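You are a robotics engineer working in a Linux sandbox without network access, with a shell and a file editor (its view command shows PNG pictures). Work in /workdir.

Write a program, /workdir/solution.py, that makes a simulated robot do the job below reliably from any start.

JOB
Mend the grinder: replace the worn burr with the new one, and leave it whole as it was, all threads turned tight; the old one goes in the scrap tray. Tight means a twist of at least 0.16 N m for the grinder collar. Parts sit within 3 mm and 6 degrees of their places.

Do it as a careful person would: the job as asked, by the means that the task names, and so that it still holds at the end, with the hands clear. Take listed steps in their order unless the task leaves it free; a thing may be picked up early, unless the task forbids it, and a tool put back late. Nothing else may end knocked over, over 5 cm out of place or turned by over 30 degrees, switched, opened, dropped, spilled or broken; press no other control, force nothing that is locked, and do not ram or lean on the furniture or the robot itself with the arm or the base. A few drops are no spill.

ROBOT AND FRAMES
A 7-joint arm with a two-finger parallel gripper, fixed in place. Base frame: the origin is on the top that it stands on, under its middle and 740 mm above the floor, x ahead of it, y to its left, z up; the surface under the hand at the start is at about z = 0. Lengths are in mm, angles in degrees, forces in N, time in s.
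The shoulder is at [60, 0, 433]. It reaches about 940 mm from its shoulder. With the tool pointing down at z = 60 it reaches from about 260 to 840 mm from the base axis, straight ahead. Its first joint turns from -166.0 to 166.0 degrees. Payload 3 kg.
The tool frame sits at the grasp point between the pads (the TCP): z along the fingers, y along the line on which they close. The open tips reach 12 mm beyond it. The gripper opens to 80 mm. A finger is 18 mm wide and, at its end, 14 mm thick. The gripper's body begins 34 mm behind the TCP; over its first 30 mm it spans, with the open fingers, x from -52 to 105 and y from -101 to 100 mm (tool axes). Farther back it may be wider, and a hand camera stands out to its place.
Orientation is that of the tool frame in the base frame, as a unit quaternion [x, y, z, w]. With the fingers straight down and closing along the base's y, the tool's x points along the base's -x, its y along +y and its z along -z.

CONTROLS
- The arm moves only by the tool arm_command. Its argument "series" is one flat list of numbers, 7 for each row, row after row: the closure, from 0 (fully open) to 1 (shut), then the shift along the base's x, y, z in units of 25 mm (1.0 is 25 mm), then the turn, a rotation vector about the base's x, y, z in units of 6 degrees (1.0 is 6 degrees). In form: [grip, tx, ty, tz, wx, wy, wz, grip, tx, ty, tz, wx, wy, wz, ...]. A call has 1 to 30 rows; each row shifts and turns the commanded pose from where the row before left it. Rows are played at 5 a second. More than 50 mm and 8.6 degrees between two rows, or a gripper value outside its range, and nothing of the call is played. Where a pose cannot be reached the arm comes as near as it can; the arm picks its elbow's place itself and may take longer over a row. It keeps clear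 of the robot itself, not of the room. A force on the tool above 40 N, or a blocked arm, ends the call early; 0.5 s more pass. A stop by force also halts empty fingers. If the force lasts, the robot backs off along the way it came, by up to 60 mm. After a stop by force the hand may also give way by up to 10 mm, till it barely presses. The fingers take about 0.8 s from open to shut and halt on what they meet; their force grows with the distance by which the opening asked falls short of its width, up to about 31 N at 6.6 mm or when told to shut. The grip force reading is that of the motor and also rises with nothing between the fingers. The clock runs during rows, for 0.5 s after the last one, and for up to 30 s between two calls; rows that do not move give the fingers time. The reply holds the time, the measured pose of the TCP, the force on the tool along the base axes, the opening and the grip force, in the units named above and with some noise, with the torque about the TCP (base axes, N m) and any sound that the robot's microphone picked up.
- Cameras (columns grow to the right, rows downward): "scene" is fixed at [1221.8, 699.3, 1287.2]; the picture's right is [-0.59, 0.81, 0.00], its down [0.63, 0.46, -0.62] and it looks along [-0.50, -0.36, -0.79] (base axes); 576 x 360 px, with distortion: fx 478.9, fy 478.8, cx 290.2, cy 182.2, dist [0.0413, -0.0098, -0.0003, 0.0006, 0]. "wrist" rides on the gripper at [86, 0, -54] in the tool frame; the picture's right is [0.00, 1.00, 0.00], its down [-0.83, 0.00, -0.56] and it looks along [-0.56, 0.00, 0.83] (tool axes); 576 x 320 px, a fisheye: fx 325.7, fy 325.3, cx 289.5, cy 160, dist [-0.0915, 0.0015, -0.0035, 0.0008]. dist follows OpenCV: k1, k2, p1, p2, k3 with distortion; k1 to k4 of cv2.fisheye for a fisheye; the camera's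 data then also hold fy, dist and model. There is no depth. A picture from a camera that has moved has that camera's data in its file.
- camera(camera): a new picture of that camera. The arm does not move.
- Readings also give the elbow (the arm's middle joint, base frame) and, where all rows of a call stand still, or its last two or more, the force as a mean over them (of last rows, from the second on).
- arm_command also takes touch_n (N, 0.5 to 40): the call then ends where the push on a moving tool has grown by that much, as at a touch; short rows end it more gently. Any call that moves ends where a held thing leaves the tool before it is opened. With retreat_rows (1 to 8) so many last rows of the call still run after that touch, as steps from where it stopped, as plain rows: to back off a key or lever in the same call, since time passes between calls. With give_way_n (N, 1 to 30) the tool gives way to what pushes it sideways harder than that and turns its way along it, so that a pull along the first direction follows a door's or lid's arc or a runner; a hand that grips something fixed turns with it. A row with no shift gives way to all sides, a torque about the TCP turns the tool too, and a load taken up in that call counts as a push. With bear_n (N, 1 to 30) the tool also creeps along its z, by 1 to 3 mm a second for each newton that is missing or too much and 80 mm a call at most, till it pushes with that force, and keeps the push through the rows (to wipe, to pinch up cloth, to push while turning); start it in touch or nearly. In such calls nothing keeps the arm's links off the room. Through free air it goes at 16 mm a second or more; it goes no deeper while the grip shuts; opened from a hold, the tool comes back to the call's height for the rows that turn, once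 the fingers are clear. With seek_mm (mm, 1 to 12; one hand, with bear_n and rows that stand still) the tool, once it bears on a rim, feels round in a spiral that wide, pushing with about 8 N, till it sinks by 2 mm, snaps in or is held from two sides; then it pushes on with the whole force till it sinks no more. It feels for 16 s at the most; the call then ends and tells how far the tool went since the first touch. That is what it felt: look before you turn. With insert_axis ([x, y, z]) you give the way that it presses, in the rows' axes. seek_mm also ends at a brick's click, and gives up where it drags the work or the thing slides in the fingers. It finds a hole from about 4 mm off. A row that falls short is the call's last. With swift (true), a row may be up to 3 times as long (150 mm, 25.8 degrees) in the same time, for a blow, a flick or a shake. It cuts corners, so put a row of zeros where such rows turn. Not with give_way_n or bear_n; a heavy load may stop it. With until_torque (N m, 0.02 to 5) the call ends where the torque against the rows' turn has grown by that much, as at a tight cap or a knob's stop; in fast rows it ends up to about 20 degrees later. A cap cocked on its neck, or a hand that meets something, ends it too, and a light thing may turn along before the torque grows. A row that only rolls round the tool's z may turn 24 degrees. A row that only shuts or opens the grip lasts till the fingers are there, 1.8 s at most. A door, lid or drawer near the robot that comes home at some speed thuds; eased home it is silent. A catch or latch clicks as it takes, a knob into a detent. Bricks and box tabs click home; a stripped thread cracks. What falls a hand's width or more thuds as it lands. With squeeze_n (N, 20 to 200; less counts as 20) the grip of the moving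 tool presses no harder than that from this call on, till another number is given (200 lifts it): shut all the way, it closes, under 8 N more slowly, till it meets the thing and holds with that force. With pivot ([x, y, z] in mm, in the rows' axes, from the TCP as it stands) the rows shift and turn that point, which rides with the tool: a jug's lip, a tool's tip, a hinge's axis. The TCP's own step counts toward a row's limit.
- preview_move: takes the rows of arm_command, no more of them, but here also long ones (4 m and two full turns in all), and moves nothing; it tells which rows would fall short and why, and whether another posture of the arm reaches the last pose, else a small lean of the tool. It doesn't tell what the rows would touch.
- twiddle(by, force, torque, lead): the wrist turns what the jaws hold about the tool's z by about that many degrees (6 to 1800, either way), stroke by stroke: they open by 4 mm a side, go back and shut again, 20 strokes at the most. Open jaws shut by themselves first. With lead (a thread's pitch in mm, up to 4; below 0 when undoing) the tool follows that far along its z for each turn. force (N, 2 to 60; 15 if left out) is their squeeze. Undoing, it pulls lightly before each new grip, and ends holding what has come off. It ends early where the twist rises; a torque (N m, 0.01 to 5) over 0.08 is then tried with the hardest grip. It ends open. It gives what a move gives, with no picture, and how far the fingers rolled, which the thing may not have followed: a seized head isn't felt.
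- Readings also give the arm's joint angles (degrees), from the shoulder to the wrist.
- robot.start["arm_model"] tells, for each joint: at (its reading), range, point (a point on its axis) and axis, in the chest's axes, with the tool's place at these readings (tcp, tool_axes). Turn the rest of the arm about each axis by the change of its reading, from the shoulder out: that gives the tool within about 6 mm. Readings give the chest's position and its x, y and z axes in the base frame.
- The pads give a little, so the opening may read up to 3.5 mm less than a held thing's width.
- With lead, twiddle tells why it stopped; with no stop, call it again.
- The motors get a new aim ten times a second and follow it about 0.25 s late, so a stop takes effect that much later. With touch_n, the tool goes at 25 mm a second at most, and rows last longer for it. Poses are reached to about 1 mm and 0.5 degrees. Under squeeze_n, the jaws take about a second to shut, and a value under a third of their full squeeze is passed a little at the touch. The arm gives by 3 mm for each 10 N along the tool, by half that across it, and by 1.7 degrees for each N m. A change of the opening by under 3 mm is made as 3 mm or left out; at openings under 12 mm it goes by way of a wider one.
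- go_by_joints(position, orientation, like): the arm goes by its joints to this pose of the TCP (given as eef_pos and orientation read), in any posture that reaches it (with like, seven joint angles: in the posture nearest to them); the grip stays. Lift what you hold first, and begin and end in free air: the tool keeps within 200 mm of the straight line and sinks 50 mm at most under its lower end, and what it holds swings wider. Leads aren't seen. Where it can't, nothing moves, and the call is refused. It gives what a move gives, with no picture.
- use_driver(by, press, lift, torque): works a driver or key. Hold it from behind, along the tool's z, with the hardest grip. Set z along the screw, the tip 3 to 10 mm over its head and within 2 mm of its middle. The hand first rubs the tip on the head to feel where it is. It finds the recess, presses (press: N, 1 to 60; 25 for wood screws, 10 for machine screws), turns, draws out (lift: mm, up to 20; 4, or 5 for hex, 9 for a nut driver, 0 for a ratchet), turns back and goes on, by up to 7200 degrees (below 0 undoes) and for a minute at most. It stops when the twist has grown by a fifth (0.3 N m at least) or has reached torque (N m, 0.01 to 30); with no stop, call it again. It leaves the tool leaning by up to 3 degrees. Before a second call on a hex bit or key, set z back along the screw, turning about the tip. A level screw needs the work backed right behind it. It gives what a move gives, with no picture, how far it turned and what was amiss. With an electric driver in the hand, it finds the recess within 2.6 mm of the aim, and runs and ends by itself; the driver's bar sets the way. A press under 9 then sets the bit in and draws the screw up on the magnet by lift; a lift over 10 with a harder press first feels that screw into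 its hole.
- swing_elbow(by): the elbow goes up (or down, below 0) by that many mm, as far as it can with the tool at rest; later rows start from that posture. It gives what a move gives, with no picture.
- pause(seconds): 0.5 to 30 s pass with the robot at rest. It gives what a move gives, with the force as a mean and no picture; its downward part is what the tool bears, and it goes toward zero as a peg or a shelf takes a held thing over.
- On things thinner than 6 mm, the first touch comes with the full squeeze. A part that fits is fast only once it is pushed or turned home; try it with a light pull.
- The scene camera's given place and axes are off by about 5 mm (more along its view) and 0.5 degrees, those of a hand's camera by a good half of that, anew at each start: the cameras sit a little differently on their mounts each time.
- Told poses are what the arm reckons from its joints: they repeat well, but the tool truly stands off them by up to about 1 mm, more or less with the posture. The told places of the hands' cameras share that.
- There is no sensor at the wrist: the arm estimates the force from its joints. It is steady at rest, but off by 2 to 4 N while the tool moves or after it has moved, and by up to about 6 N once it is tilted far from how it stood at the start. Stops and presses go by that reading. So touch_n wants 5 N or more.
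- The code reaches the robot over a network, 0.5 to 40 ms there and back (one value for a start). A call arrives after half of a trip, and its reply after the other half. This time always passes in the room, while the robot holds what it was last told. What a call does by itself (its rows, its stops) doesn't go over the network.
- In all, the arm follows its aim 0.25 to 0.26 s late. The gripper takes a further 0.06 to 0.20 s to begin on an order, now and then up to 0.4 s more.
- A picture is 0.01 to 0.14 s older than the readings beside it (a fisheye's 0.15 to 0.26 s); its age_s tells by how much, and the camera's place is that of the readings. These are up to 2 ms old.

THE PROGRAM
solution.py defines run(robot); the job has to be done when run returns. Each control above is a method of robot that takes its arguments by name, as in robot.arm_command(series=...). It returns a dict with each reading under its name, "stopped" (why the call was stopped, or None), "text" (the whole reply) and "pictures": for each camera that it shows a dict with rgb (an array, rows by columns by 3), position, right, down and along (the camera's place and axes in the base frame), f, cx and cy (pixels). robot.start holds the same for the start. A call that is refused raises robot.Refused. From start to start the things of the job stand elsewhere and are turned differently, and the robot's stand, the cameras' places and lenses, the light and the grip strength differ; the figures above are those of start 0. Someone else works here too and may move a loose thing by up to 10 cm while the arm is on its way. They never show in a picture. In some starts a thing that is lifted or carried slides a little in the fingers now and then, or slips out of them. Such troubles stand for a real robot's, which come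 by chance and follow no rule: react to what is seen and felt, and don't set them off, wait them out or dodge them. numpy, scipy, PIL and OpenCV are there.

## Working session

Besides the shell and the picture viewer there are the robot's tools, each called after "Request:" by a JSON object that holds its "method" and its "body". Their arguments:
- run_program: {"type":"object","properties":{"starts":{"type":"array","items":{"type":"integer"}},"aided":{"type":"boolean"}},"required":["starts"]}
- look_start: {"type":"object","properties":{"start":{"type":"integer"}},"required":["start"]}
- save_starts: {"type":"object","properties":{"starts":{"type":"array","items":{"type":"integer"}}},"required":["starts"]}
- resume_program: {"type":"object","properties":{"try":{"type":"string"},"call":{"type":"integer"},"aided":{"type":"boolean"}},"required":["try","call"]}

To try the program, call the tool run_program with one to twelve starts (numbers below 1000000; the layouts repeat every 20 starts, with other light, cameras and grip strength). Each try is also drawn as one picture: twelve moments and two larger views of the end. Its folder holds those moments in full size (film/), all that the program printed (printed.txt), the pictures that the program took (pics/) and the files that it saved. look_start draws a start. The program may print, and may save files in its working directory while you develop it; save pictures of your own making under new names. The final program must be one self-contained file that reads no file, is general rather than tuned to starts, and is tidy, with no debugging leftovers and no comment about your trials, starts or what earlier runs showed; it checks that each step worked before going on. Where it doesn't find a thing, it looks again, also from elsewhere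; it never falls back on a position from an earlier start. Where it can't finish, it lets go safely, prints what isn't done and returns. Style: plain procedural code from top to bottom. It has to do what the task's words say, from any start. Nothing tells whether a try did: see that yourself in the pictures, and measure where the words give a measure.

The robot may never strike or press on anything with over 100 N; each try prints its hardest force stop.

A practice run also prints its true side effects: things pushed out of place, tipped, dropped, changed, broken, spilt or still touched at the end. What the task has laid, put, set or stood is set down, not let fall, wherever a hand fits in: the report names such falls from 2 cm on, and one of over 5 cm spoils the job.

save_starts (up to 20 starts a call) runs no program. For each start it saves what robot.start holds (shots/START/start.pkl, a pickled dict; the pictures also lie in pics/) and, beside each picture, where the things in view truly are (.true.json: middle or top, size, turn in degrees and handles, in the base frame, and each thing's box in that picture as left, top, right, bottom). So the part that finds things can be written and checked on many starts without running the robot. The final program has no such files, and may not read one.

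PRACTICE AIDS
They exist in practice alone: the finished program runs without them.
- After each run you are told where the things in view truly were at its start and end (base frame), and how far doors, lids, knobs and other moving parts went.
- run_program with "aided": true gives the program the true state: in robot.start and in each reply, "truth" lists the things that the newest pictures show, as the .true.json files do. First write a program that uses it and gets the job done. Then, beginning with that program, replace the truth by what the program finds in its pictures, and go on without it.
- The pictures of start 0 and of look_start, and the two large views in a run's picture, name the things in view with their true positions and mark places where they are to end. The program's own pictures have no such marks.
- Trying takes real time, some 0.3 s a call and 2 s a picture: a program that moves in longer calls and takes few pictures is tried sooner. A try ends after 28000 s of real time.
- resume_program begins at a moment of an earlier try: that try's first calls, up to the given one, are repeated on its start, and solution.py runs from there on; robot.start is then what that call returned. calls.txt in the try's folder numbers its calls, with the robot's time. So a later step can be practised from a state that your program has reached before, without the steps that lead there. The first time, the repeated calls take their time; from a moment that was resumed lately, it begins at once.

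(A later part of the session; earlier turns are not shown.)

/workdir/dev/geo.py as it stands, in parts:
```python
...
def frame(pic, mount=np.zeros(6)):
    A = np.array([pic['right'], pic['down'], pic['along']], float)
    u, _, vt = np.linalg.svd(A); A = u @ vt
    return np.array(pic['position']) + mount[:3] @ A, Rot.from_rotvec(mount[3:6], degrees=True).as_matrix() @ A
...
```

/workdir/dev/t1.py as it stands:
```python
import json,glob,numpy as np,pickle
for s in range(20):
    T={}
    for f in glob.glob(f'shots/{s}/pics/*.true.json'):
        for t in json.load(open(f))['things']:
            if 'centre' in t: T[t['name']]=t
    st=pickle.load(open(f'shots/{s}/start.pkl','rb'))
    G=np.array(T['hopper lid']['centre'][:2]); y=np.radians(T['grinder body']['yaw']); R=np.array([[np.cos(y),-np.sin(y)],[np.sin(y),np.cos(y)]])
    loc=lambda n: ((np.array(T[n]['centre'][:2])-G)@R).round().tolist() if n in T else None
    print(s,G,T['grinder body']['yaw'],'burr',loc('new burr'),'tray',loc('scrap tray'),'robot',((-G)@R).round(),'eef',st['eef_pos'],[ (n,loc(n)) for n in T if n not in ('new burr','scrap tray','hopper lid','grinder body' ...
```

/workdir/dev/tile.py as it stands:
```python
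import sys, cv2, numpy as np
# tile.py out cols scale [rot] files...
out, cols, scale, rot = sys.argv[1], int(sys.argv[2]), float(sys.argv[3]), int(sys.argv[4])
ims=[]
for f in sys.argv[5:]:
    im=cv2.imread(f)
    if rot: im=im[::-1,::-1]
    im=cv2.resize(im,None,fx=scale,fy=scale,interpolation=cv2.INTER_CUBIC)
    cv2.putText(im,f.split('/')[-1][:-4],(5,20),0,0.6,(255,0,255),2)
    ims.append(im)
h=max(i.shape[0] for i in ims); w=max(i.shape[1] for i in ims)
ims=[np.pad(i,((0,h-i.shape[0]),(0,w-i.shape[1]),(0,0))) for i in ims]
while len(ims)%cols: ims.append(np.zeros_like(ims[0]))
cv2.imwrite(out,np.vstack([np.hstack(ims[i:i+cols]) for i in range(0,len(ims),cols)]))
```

```bash
cd /workdir; sed -i "s/T\['grinder body'\]\['yaw'\]/T['hopper lid']['yaw']/g" dev/t1.py; python3 dev/t1.py; python3 dev/tile.py pics/m1.png 4 0.75 0 $(for i in $(seq 0 19); do echo shots/$i/pics/000_scene.png; done)
```

```text
0 [470. 160.] -180.0 burr [-128.0, -100.0] tray [230.0, -60.0] robot [470. 160.] eef [298.6, 242.8, 422.9] []
1 [276. 403.] 45.0 burr [-134.0, -124.0] tray None robot [-480.  -90.] eef [362.3, 128.1, 497.1] []
2 [ 403. -276.] -45.0 burr [-190.0, -124.0] tray None robot [-480.  -90.] eef [128.4, -450.4, 447.1] []
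3 [219. 445.] -135.0 burr [-281.0, -136.0] tray None robot [470. 160.] eef [203.7, 313.3, 466.5] []
4 [276. 403.] 45.0 burr [-132.0, -33.0] tray None robot [-480.  -90.] eef [386.4, 172.8, 512.2] []
5 [276. 403.] 45.0 burr [-137.0, -105.0] tray None robot [-480.  -90.] eef [-7.8, 485.2, 457.1] [('leaflet', [-160.0, 300.0])]
6 [311. 368.] 45.0 burr [-124.0, -92.0] tray None robot [-480.  -40.] eef [-5.4, 426.7, 425.3] [('leaflet', [-220.0, 291.0])]
7 [311. 368.] 45.0 burr [-100.0, -134.0] tray None robot [-480.  -40.] eef [-3.2, 395.6, 459.3] [('leaflet', [-152.0, 292.0])]
8 [480.  90.] 0.0 burr [-133.0, -14.0] tray None robot [-480.  -90.] eef [454.4, -52.5, 475.3] []
9 [ 445. -219.] 135.0 burr [-240.0, -155.0] tray None robot [470. 160.] eef [383.5, -297.0, 416.1] [('leaflet', [-244.0, 289.0])]
10 [430.  90.] 0.0 burr [-151.0, -122.0] tray None robot [-430.  -90.] eef [414.5, 57.4, 422.3] []
11 [420. 210.] -180.0 burr [-169.0, -60.0] tray None robot [420. 210.] eef [462.9, 202.3, 446.3] []
12 [480.  90.] 0.0 burr [-131.0, -46.0] tray None robot [-480.  -90.] eef [299.9, 290.8, 460.9] [('leaflet', [-201.0, 302.0])]
13 [311. 368.] 45.0 burr [-147.0, 30.0] tray None robot [-480.  -40.] eef [190.5, 341.6, 492.9] []
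14 [420. 210.] -180.0 burr [-116.0, -69.0] tray None robot [420. 210.] eef [417.7, 247.2, 414.8] []
15 [ 403. -276.] -45.0 burr [-245.0, -99.0] tray None robot [-480.  -90.] eef [376.7, -101.2, 461.7] [('leaflet', [-322.0, 238.0])]
16 [276. 403.] 45.0 burr [-103.0, -111.0] tray None robot [-480.  -90.] eef [327.6, 375.2, 467.7] []
17 [219. 445.] -135.0 burr [-194.0, -175.0] tray None robot [470. 160.] eef [9.9, 452.3, 503.4] []
18 [480.  90.] 0.0 burr [-193.0, 47.0] tray None robot [-480.  -90.] eef [480.0, 70.4, 470.6] []
19 [276. 403.] 45.0 burr [-130.0, -150.0] tray None robot [-480.  -90.] eef [416.0, 326.5, 408.9] []
```

View /workdir/pics/m1.png

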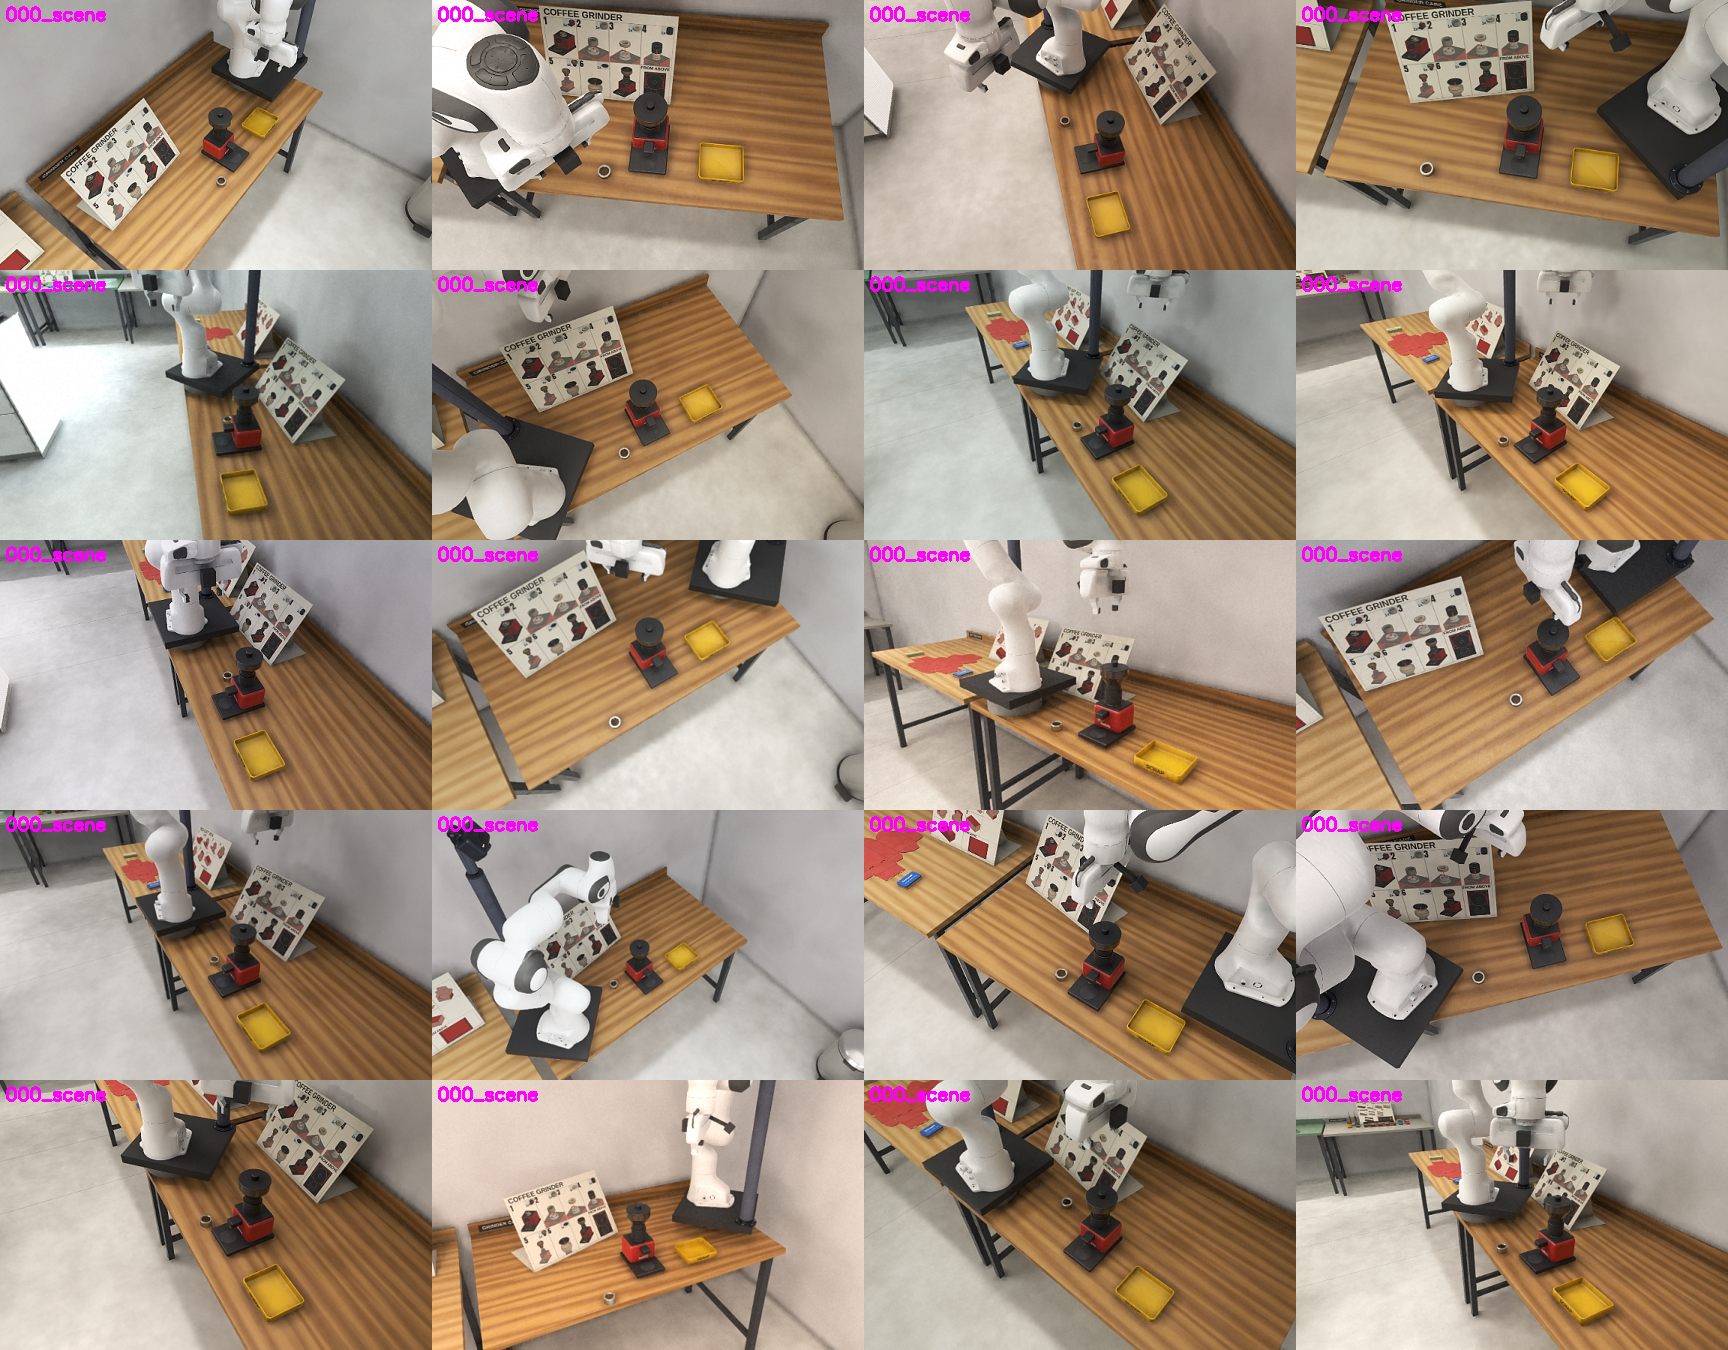

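```bash
cd /workdir; cat > dev/vis.py <<'EOF'
import cv2
import numpy as np
from scipy import ndimage
from scipy.optimize import least_squares
from scipy.spatial.transform import Rotation

UP = np.array([0.0, 0.0, 1.0])
CAMERA_AT = np.array([86.0, 0.0, -54.0])

# profile: (radius, height) corners of each turned part; edges: the corners that show as lines
PARTS = {
    'lid': dict(profile=[(0, 0), (42, 0), (42, 7), (47, 7), (47, 10), (46, 11), (11, 11), (11, 27), (9, 29), (0, 29)],
                edges=[3, 4, 6, 7]),
    'hopper': dict(profile=[(14, 0), (17.5, 0), (17.5, 14), (25, 14), (25, 32), (46, 61), (46, 88), (43, 88), (43, 62), (22, 32), (14, 20)],
                   edges=[3, 5, 6, 7]),
    'collar': dict(profile=[(25, 0), (29, 0), (29, 46), (28, 47), (18, 47), (18, 33), (25, 33)], edges=[1, 2, 4]),
    'ring': dict(profile=[(11, 0), (14.5, 0), (14.5, 5), (23, 5), (23, 15), (22, 16), (11, 16)], edges=[3, 4, 6]),
    'burr': dict(profile=[(15, 0), (21, 0), (21, 23), (20, 24), (15, 24)], edges=[1, 2, 4]),
    'seat': dict(profile=[(22, 0), (25, 0), (25, 14), (22, 14)], edges=[2, 3]),
}
state = {'mount': np.zeros(6)}


def unit(v):
    return v / np.maximum(np.linalg.norm(v, axis=-1, keepdims=True), 1e-9)


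def camera_frame(pic, mount=None):
    """Place and axes of the camera, with the correction of its mount for the hand's camera."""
    u, _, vt = np.linalg.svd(np.array([pic['right'], pic['down'], pic['along']], float))
    axes = u @ vt
    if pic['model'] != 'fisheye':
        return np.array(pic['position'], float), axes
    mount = state['mount'] if mount is None else mount
    return pic['position'] + mount[:3] @ axes, Rotation.from_rotvec(mount[3:], degrees=True).as_matrix() @ axes


def project(pic, points, mount=None):
    eye, axes = camera_frame(pic, mount)
    x, y, z = np.moveaxis((points - eye) @ axes.T, -1, 0)
    k = pic['dist']
    if pic['model'] == 'fisheye':
        rho = np.maximum(np.hypot(x, y), 1e-9)
        angle = np.arctan2(rho, z)
        q = np.minimum(angle, 1.3) ** 2
        scale = angle * (1 + q * (k[0] + q * (k[1] + q * (k[2] + q * k[3])))) / rho
    else:
        z = np.maximum(z, 1e-3)
        q = np.minimum((x * x + y * y) / z ** 2, 1)
        scale = (1 + q * (k[0] + q * (k[1] + q * k[4]))) / z
    return np.stack([pic['f'] * x * scale + pic['cx'], pic['fy'] * y * scale + pic['cy']], -1)


def sample(image, uv, outside=np.nan):
    flat = uv.reshape(-1, 2)
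    rows = np.resize(flat, (-(-len(flat) // 1000), 1000, 2)).astype(np.float32)
    found = cv2.remap(image, rows, None, cv2.INTER_LINEAR, borderValue=[outside] * 4)
    return found.reshape(-1, *image.shape[2:])[:len(flat)].reshape(*uv.shape[:-1], *image.shape[2:])


def prepare(pic, reading=None):
    rgb = pic['rgb'].astype(np.float32)
    pic['log'] = np.log(cv2.GaussianBlur(rgb, (0, 0), 0.7) + 25)
    if reading is not None:
        pic['tcp'] = np.array(reading['eef_pos'], float)
        pic['tool'] = Rotation.from_quat(reading['orientation']).as_matrix()
        pic['opening'] = reading['opening']
    return pic


def behind_fingers(pic, points):
    if 'tcp' not in pic:
        return np.zeros(points.shape[:-1], bool)
    local = (points - pic['tcp']) @ pic['tool']
    hidden = np.zeros(points.shape[:-1], bool)
    for x in (-11, 0, 11):
        share = (CAMERA_AT[0] - x) / np.maximum(CAMERA_AT[0] - local[..., 0], 1e-3)
        y = np.abs(local[..., 1]) * share - pic['opening'] / 2
        z = CAMERA_AT[2] + (local[..., 2] - CAMERA_AT[2]) * share
        hidden |= (share < 1) & (z < 15) & (y > -3) & (y < 20 + np.maximum(5 - z, 0) * 1.5)
    return hidden


def outline(name, eye, edges=None):
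    """Points and tangents of the lines that a part shows to an eye at (radius, 0, height) of its own frame."""
    part = PARTS[name]
    profile = np.array(part['profile'], float)
    points, tangents, tags = [], [], []
    for i in part['edges'] if edges is None else edges:
        r, z = profile[i]
        a = (np.arange(int(2.5 * r)) + 0.5) * 2 * np.pi / int(2.5 * r)
        points.append(np.stack([r * np.cos(a), r * np.sin(a), z + 0 * a], 1))
        tangents.append(np.stack([-np.sin(a), np.cos(a), 0 * a], 1))
        tags += [i] * len(a)
    for i, (start, end) in enumerate(zip(profile, profile[1:])):
        dr, dz = end - start
        cosine = (start[0] + dr / max(dz, 1e-6) * (eye[2] - start[1])) / eye[0]
        if dz > 6 and abs(cosine) < 1:
            r, z = np.linspace(start, end, int(dz / 2.5) + 2)[1:-1].T
            for sine in np.sqrt(1 - cosine ** 2) * np.array([-1, 1]):
                points.append(np.stack([r * cosine, r * sine, z], 1))
                tangents.append(np.tile(unit(np.array([dr * cosine, dr * sine, dz])), (len(r), 1)))
                tags += [100 + i] * len(r)
    points, tangents = np.vstack(points), np.vstack(tangents)
    solid = cv2.erode(cv2.fillPoly(np.zeros((400, 200), np.uint8), [np.int32(np.round(profile * 4 + [0, 8]))], 1), np.ones((3, 3)))
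    rays = points[:, None] + unit(eye - points)[:, None] * np.arange(1, 100, 1.0)[:, None]
    r = np.minimum(np.hypot(rays[..., 0], rays[..., 1]) * 4 + 0.5, 199).astype(int)
    z = np.clip(rays[..., 2] * 4 + 8.5, 0, 399).astype(int)
    seen = ~solid[z, r].any(1)
    return points[seen], tangents[seen], np.array(tags)[seen]


def part_frame(pic, foot, axis):
    """Axes of a part, z along its axis and x towards the camera, and the camera's place in them."""
    eye = camera_frame(pic)[0] - foot
    x = unit(eye - (eye @ axis) * axis)
    axes = np.array([x, np.cross(axis, x), axis])
    return axes, axes @ eye


def find_edges(pic, points, tangents, reach):
    """Where the picture's nearest strong edge lies across each point: pixel, normal and strength."""
    uv = project(pic, points)
    normal = unit(project(pic, points + 0.5 * tangents) - uv)[:, ::-1] * [1, -1]
    steps = np.arange(-reach - 1, reach + 1.01, 0.5)
    along = normal[:, ::-1] * [1, -1]
    grid = uv[:, None, None] + steps[:, None, None] * normal[:, None, None] + np.arange(-2, 3)[:, None] * along[:, None, None]
    colours = sample(pic['log'], grid).mean(2)
    slope = np.nan_to_num(np.sqrt(((colours[:, 2:] - colours[:, :-2]) ** 2).mean(2)))
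    left, mid, right = slope[:, :-2], slope[:, 1:-1], slope[:, 2:]
    peaks = np.where((mid >= left) & (mid > right), mid, 0)
    best = np.argmax(np.sqrt(peaks) * np.exp(-0.7 * (steps[2:-2] / reach) ** 2), 1)
    rows = np.arange(len(uv))
    left, mid, right = left[rows, best], mid[rows, best], right[rows, best]
    shift = steps[2:-2][best] + 0.25 * np.clip((right - left) / np.maximum(2 * mid - left - right, 1e-6), -1, 1)
    usable = np.isfinite(colours).all((1, 2)) & ~behind_fingers(pic, points)
    return uv + shift[:, None] * normal, normal, peaks[rows, best], usable
EOF
cat > dev/t2.py <<'EOF'
import sys,pickle; sys.path.insert(0,'/workdir/dev')
from vis import *
NOM=np.array([[0,1,0],[-0.8276,0,-0.5612],[-0.5612,0,0.8276]])
def load(f,opening=80):
    pic,r=pickle.load(open(f+'.pkl','rb'))
    eye,axes=camera_frame(pic,np.zeros(6))
    tool=axes.T@NOM
    prepare(pic); pic['tool']=tool; pic['tcp']=eye-tool@CAMERA_AT; pic['opening']=opening; pic['truth']={t['name']:t for t in r.get('truth',[]) if 'centre' in t}
    return pic
def calibrate(pics,foot,verbose=True):
    foot=np.array(foot,float); state['mount']=np.zeros(6); x=np.zeros(9)
    for reach in (10,6,3,2,2):
        obs=[]
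        for pic in pics:
            axes,eye=part_frame(pic,foot+[*x[6:8],0],UP); P,T,tag=outline('lid',eye,[3,4]); k=tag<100; P=P[k]@axes;T=T[k]@axes
            uv,n,s,ok=find_edges(pic,P+foot+[*x[6:8],0],T,reach)
            obs.append((pic,P[ok],uv[ok],n[ok],np.minimum(s[ok]/0.1,1)))
        def res(x):
            return np.concatenate([(((project(pic,P*[1+x[8]/47,1+x[8]/47,1]+foot+[*x[6:8],0],x[:6])-uv)*n).sum(1)*w) for pic,P,uv,n,w in obs]+[x[:3]/3,x[3:6]/0.3,[x[8]/0.3]])
        r=least_squares(res,x,loss='cauchy',f_scale=reach/4); x=r.x; state['mount']=x[:6]
    if verbose: print(x.round(2),'rms',np.median(abs(r.fun)).round(2), np.sqrt(np.diag(np.linalg.inv(r.jac.T@r.jac))).round(2))
    return foot+[*x[6:8],0]
def draw(pic,name,foot,axis=UP,scale=5,size=None):
    axes,eye=part_frame(pic,foot,axis); P,T,tag=outline(name,eye); W=P@axes+foot; uv=project(pic,W); hid=behind_fingers(pic,W)
    c=(uv.min(0)+uv.max(0))/2; h=(uv.max(0)-uv.min(0)).max()/2+10; scale=280/h
    M=np.array([[-scale,0,280+c[0]*scale],[0,-scale,280+c[1]*scale]])
    im=cv2.warpAffine((255*(pic['rgb'][:,:,::-1]/255.)**0.6).astype(np.uint8),M,(560,560),flags=cv2.INTER_CUBIC)
    for p,hh in zip(uv@M[:,:2].T+M[:,2],hid): cv2.circle(im,(int(p[0]*8),int(p[1]*8)),10,(0,0,255) if hh else (0,255,0),-1,cv2.LINE_AA,3)
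    return im
def sheet(ims,cols,f='/workdir/pics/m1.png'):
    ims=list(ims)
    while len(ims)%cols: ims.append(ims[0]*0)
    cv2.imwrite(f,np.vstack([np.hstack(ims[i:i+cols]) for i in range(0,len(ims),cols)]))
if __name__=='__main__':
    for s in (8,28,38,48):
        R=f'/workdir/runs/016_start{s}/'
        for names in (['s0','s1','s2','s3','c0','c1','c2','c3','lid_g_look'],['s0','s1','s2','s3','lid_g_look'],['c0','c1','c2','c3']):
            G=calibrate([load(R+n) for n in names],[480,90,224])
    for names in (['s0','s1','s2','s3']+[f'c{i}' for i in range(8)],[f'c{i}' for i in range(4)],[f'c{i}' for i in range(4,8)]):
        calibrate([load('/workdir/runs/015_start15/'+n) for n in names],[403.05,-275.77,224])
    G=calibrate([load(R+n) for n in ['s0','s1','s2','s3','c0','c1','c2','c3','lid_g_look']],[480,90,224])*[1,1,0]
    sheet([draw(load(R+n),p,G+z*UP) for n,p,z in [('lid_g_look','lid',224),('c1','lid',224),('hopper_g_look','hopper',143),('collar_g_look','collar',109),('ring_g_look','ring',124),('worn_g_look','burr',105),('seat_g_look','seat',105),('new_g_left','burr',105),('new_g_left','seat',105)]],3)
EOF
python3 dev/t2.py
```

```text
[ 1.65 -1.64 -0.49  0.01 -0.2  -0.06  0.18  0.02 -0.51] rms 0.26 [0.75 0.18 0.38 0.06 0.27 0.39 0.04 0.04 0.11]
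[ 1.99 -1.52 -0.72  0.01 -0.13 -0.04  0.33  0.2  -0.44] rms 0.2 [0.69 0.32 0.61 0.08 0.23 0.32 0.08 0.09 0.13]
[ 0.23  4.3   4.98 -1.56 -0.63 -0.02  0.04  0.11 -0.82] rms 0.1 [1.14 1.01 1.11 0.35 0.39 0.3  0.11 0.09 0.42]
[-0.79  2.82  3.48 -0.38  0.02  0.02  0.47  0.68 -0.61] rms 0.33 [0.46 0.19 0.44 0.06 0.17 0.25 0.05 0.04 0.13]
[-1.08  3.15  1.53 -0.27 -0.02 -0.02  0.96  0.76 -0.11] rms 0.21 [0.54 0.3  0.59 0.08 0.18 0.26 0.08 0.09 0.13]
[-0.55  6.28  6.45 -1.51  0.09  0.04  0.44  0.66 -1.39] rms 0.12 [0.72 0.82 0.8  0.28 0.26 0.3  0.06 0.06 0.25]
[-0.27  2.02  0.11 -0.19  0.03  0.04  1.03  0.15 -0.62] rms 0.38 [0.49 0.2  0.44 0.06 0.18 0.27 0.05 0.04 0.13]
[-1.63  1.99 -1.45 -0.   -0.22 -0.08  1.73 -0.29 -0.07] rms 0.2 [0.89 0.3  0.58 0.08 0.31 0.45 0.08 0.08 0.12]
[-0.69  4.03  2.12 -0.82 -0.1  -0.06  0.98  0.24 -1.14] rms 0.16 [0.76 0.49 0.74 0.17 0.27 0.34 0.05 0.06 0.23]
[ 0.51  6.48  1.53 -0.11 -0.05 -0.49 -0.78 -0.66 -0.36] rms 0.32 [0.87 0.16 0.41 0.05 0.34 0.51 0.04 0.04 0.12]
[-0.07  6.04 -0.07  0.07 -0.02 -0.92 -0.65 -1.05 -0.05] rms 0.21 [0.78 0.29 0.57 0.08 0.3  0.45 0.09 0.09 0.13]
[ 0.79  8.77  4.07 -0.87  0.01  0.02 -0.77 -0.5  -1.04] rms 0.14 [0.55 0.42 0.76 0.15 0.2  0.27 0.05 0.05 0.24]
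[ 2.36  1.81  2.07 -0.08 -0.43 -0.02  0.48 -0.1  -0.46] rms 0.26 [0.57 0.14 0.29 0.04 0.21 0.31 0.04 0.04 0.08]
[ 1.94  1.69  2.41 -0.04 -0.5  -0.01  0.27 -0.23 -0.53] rms 0.19 [0.59 0.24 0.45 0.08 0.22 0.3  0.08 0.07 0.13]
[ 2.47  2.38  2.34 -0.23 -0.46 -0.02  0.34 -0.06 -0.53] rms 0.23 [0.6  0.3  0.51 0.09 0.22 0.31 0.09 0.07 0.15]
[ 0.51  6.48  1.53 -0.11 -0.05 -0.49 -0.78 -0.66 -0.36] rms 0.32 [0.87 0.16 0.41 0.05 0.34 0.51 0.04 0.04 0.12]
```

View /workdir/pics/m1.png

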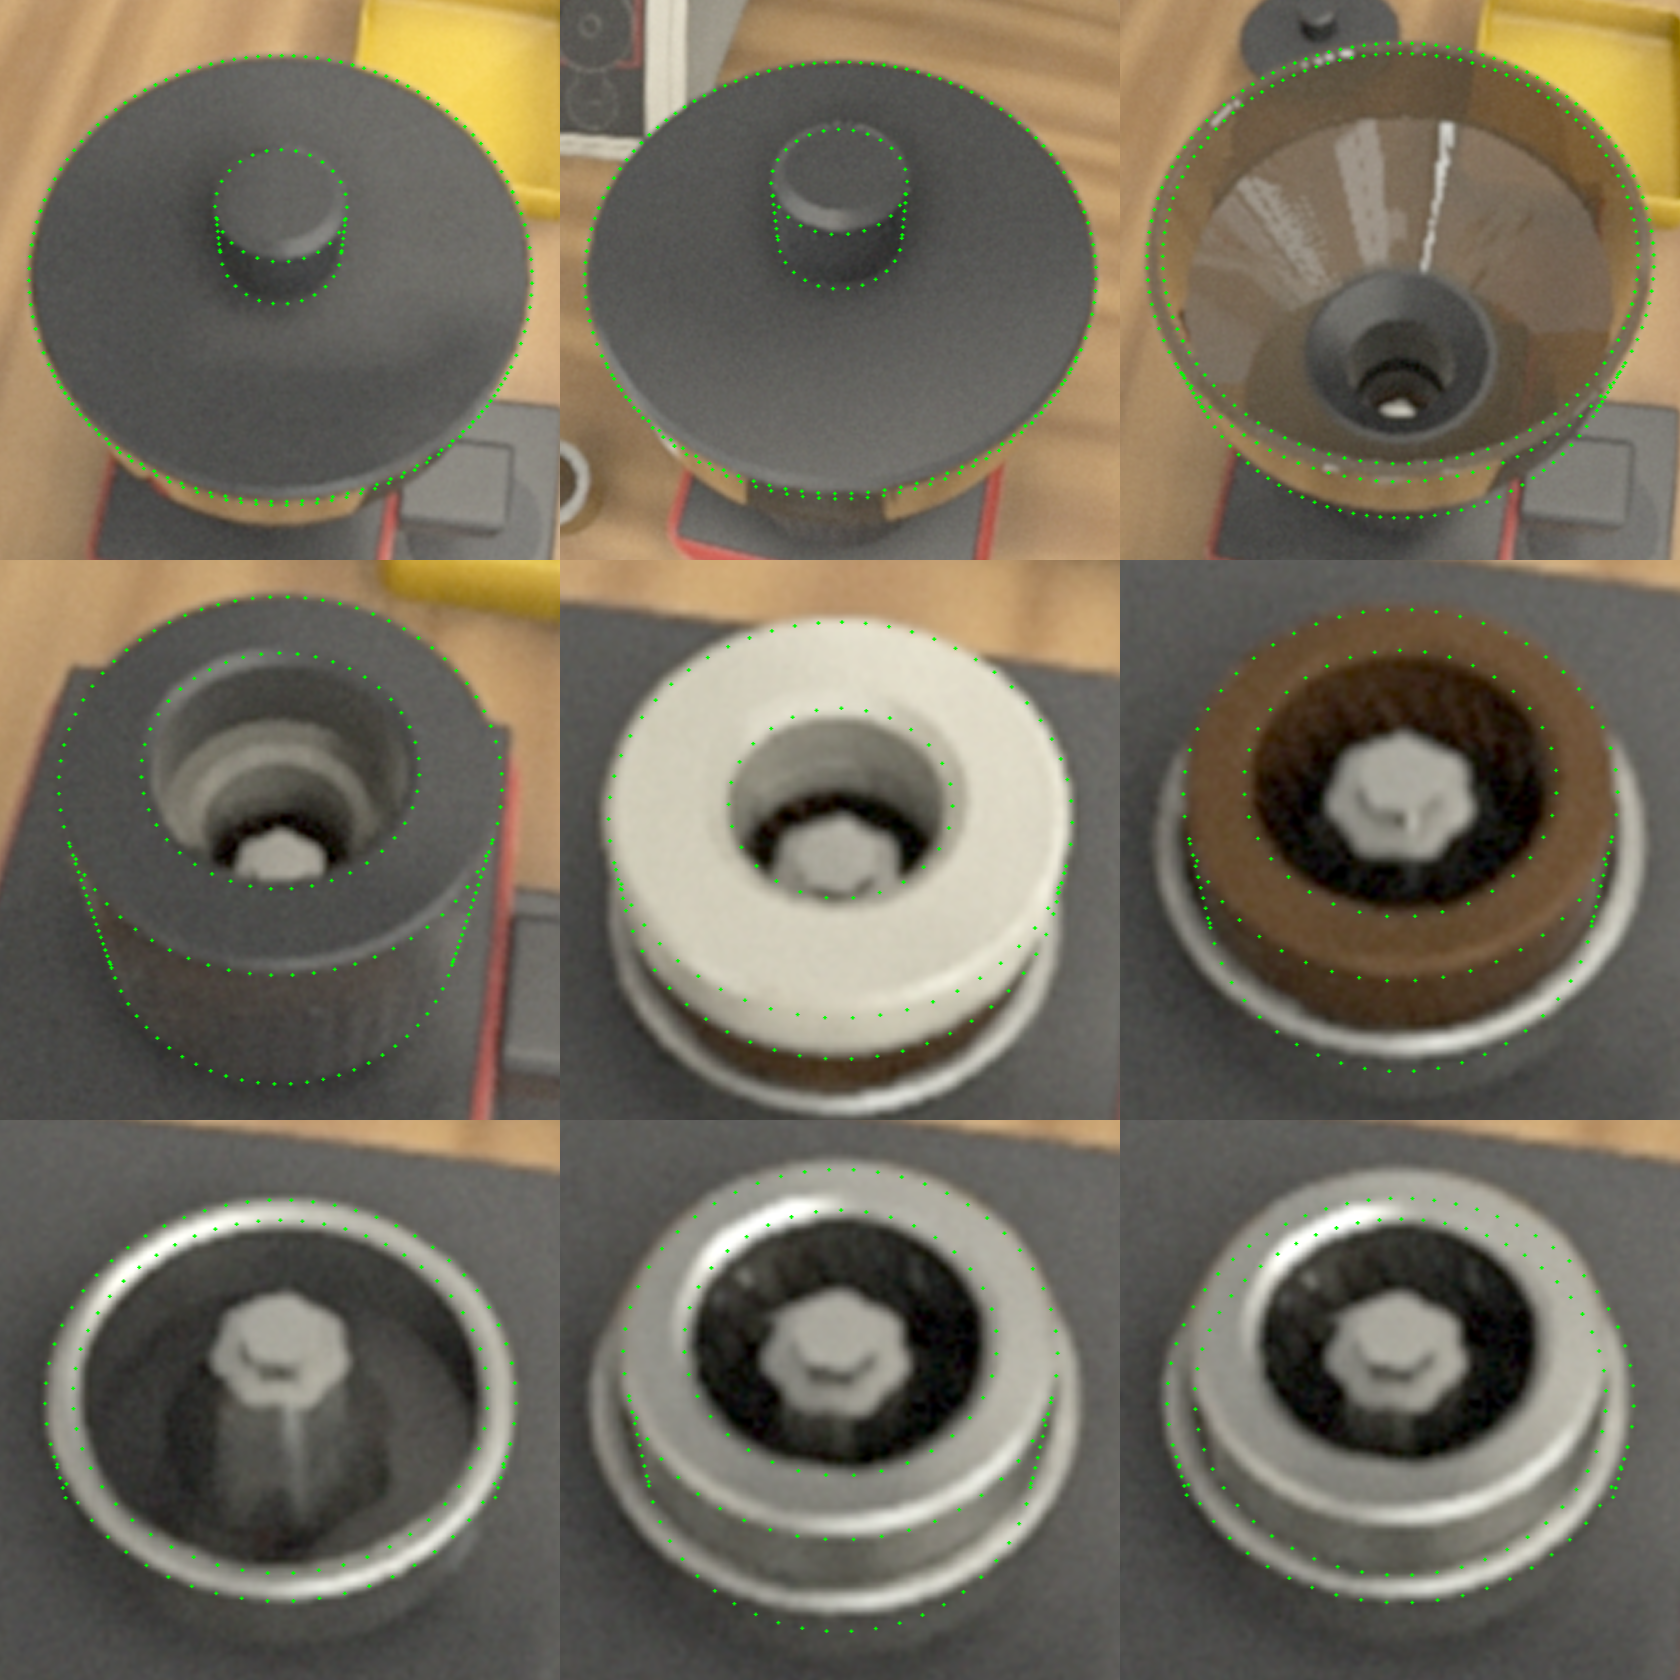

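```bash
cd /workdir; cat > dev/t3.py <<'EOF'
from t2 import *
import vis
# look at edge profiles across the lid's far edge, for several exponents
for s in (8,28,38,48):
    R=f'/workdir/runs/016_start{s}/'
    for g in (0,1,2.2):
        pics=[load(R+n) for n in ['s0','s1','s2','s3','c0','c1','c2','c3','lid_g_look']]
        for p in pics:
            if g: p['log']=cv2.GaussianBlur(((p['rgb']/255.)**g).astype(np.float32),(0,0),0.7)*(2 if g==1 else 3)
        print(s,g,end=' '); calibrate(pics,[480,90,224])
R='/workdir/runs/016_start48/'
G=calibrate([load(R+n) for n in ['s0','s1','s2','s3','c0','c1','c2','c3','lid_g_look']],[480,90,224])*[1,1,0]
L, H, C, Rr, Tr = (np.array([*p, 0.]) for p in [(740,180),(450,440),(640,340),(500,270),(710,30)])
sheet([draw(load(R+n,o),p,np.array(f,float)) for n,p,f,o in [('lid_t_held','lid',L+20*UP,21),('lid_t_left','lid',L,80),('hopper_t_held','hopper',H+20*UP,2),('hopper_t_left','hopper',H,80),('collar_t_held','collar',C+20*UP,57),('collar_t_left','collar',C,80),('ring_t_held','ring',Rr+20*UP,45),('new_t_look','burr',[347,76,0],80),('new_g_held','burr',G+130*UP,41)]],3)
EOF
cd dev; python3 t3.py
```

```text
8 0 [ 1.65 -1.64 -0.49  0.01 -0.2  -0.06  0.18  0.02 -0.51] rms 0.26 [0.75 0.18 0.38 0.06 0.27 0.39 0.04 0.04 0.11]
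8 1 [ 1.69 -1.81 -0.6   0.03 -0.19 -0.07  0.17  0.04 -0.32] rms 0.21 [0.79 0.19 0.39 0.06 0.29 0.41 0.04 0.04 0.11]
8 2.2 [ 1.72 -1.96 -0.76  0.05 -0.18 -0.07  0.17  0.09 -0.05] rms 0.18 [0.79 0.22 0.39 0.07 0.28 0.41 0.04 0.05 0.11]
28 0 [-0.79  2.82  3.48 -0.38  0.02  0.02  0.47  0.68 -0.61] rms 0.33 [0.46 0.19 0.44 0.06 0.17 0.25 0.05 0.04 0.13]
28 1 [-0.79  2.41  3.08 -0.29  0.02  0.01  0.46  0.69 -0.35] rms 0.31 [0.46 0.2  0.44 0.07 0.17 0.25 0.05 0.04 0.13]
28 2.2 [-0.74  2.21  2.87 -0.25  0.02  0.02  0.45  0.75 -0.08] rms 0.25 [0.47 0.22 0.44 0.07 0.18 0.26 0.05 0.05 0.13]
38 0 [-0.27  2.02  0.11 -0.19  0.03  0.04  1.03  0.15 -0.62] rms 0.38 [0.49 0.2  0.44 0.06 0.18 0.27 0.05 0.04 0.13]
38 1 [-0.34  1.5  -0.34 -0.06  0.    0.04  1.04  0.18 -0.35] rms 0.36 [0.49 0.21 0.45 0.07 0.18 0.26 0.05 0.04 0.13]
38 2.2 [-0.36  1.45 -0.51 -0.06 -0.01  0.03  1.08  0.22 -0.1 ] rms 0.28 [0.48 0.22 0.46 0.07 0.17 0.25 0.05 0.05 0.13]
48 0 [ 0.51  6.48  1.53 -0.11 -0.05 -0.49 -0.78 -0.66 -0.36] rms 0.32 [0.87 0.16 0.41 0.05 0.34 0.51 0.04 0.04 0.12]
48 1 [-0.2   6.33  1.55 -0.09 -0.33 -0.08 -0.76 -0.61 -0.21] rms 0.28 [0.77 0.17 0.42 0.06 0.3  0.44 0.04 0.04 0.12]
48 2.2 [-0.17  6.28  1.51 -0.11 -0.33 -0.09 -0.76 -0.54  0.  ] rms 0.26 [0.88 0.2  0.41 0.06 0.35 0.5  0.04 0.05 0.12]
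[ 0.51  6.48  1.53 -0.11 -0.05 -0.49 -0.78 -0.66 -0.36] rms 0.32 [0.87 0.16 0.41 0.05 0.34 0.51 0.04 0.04 0.12]
```

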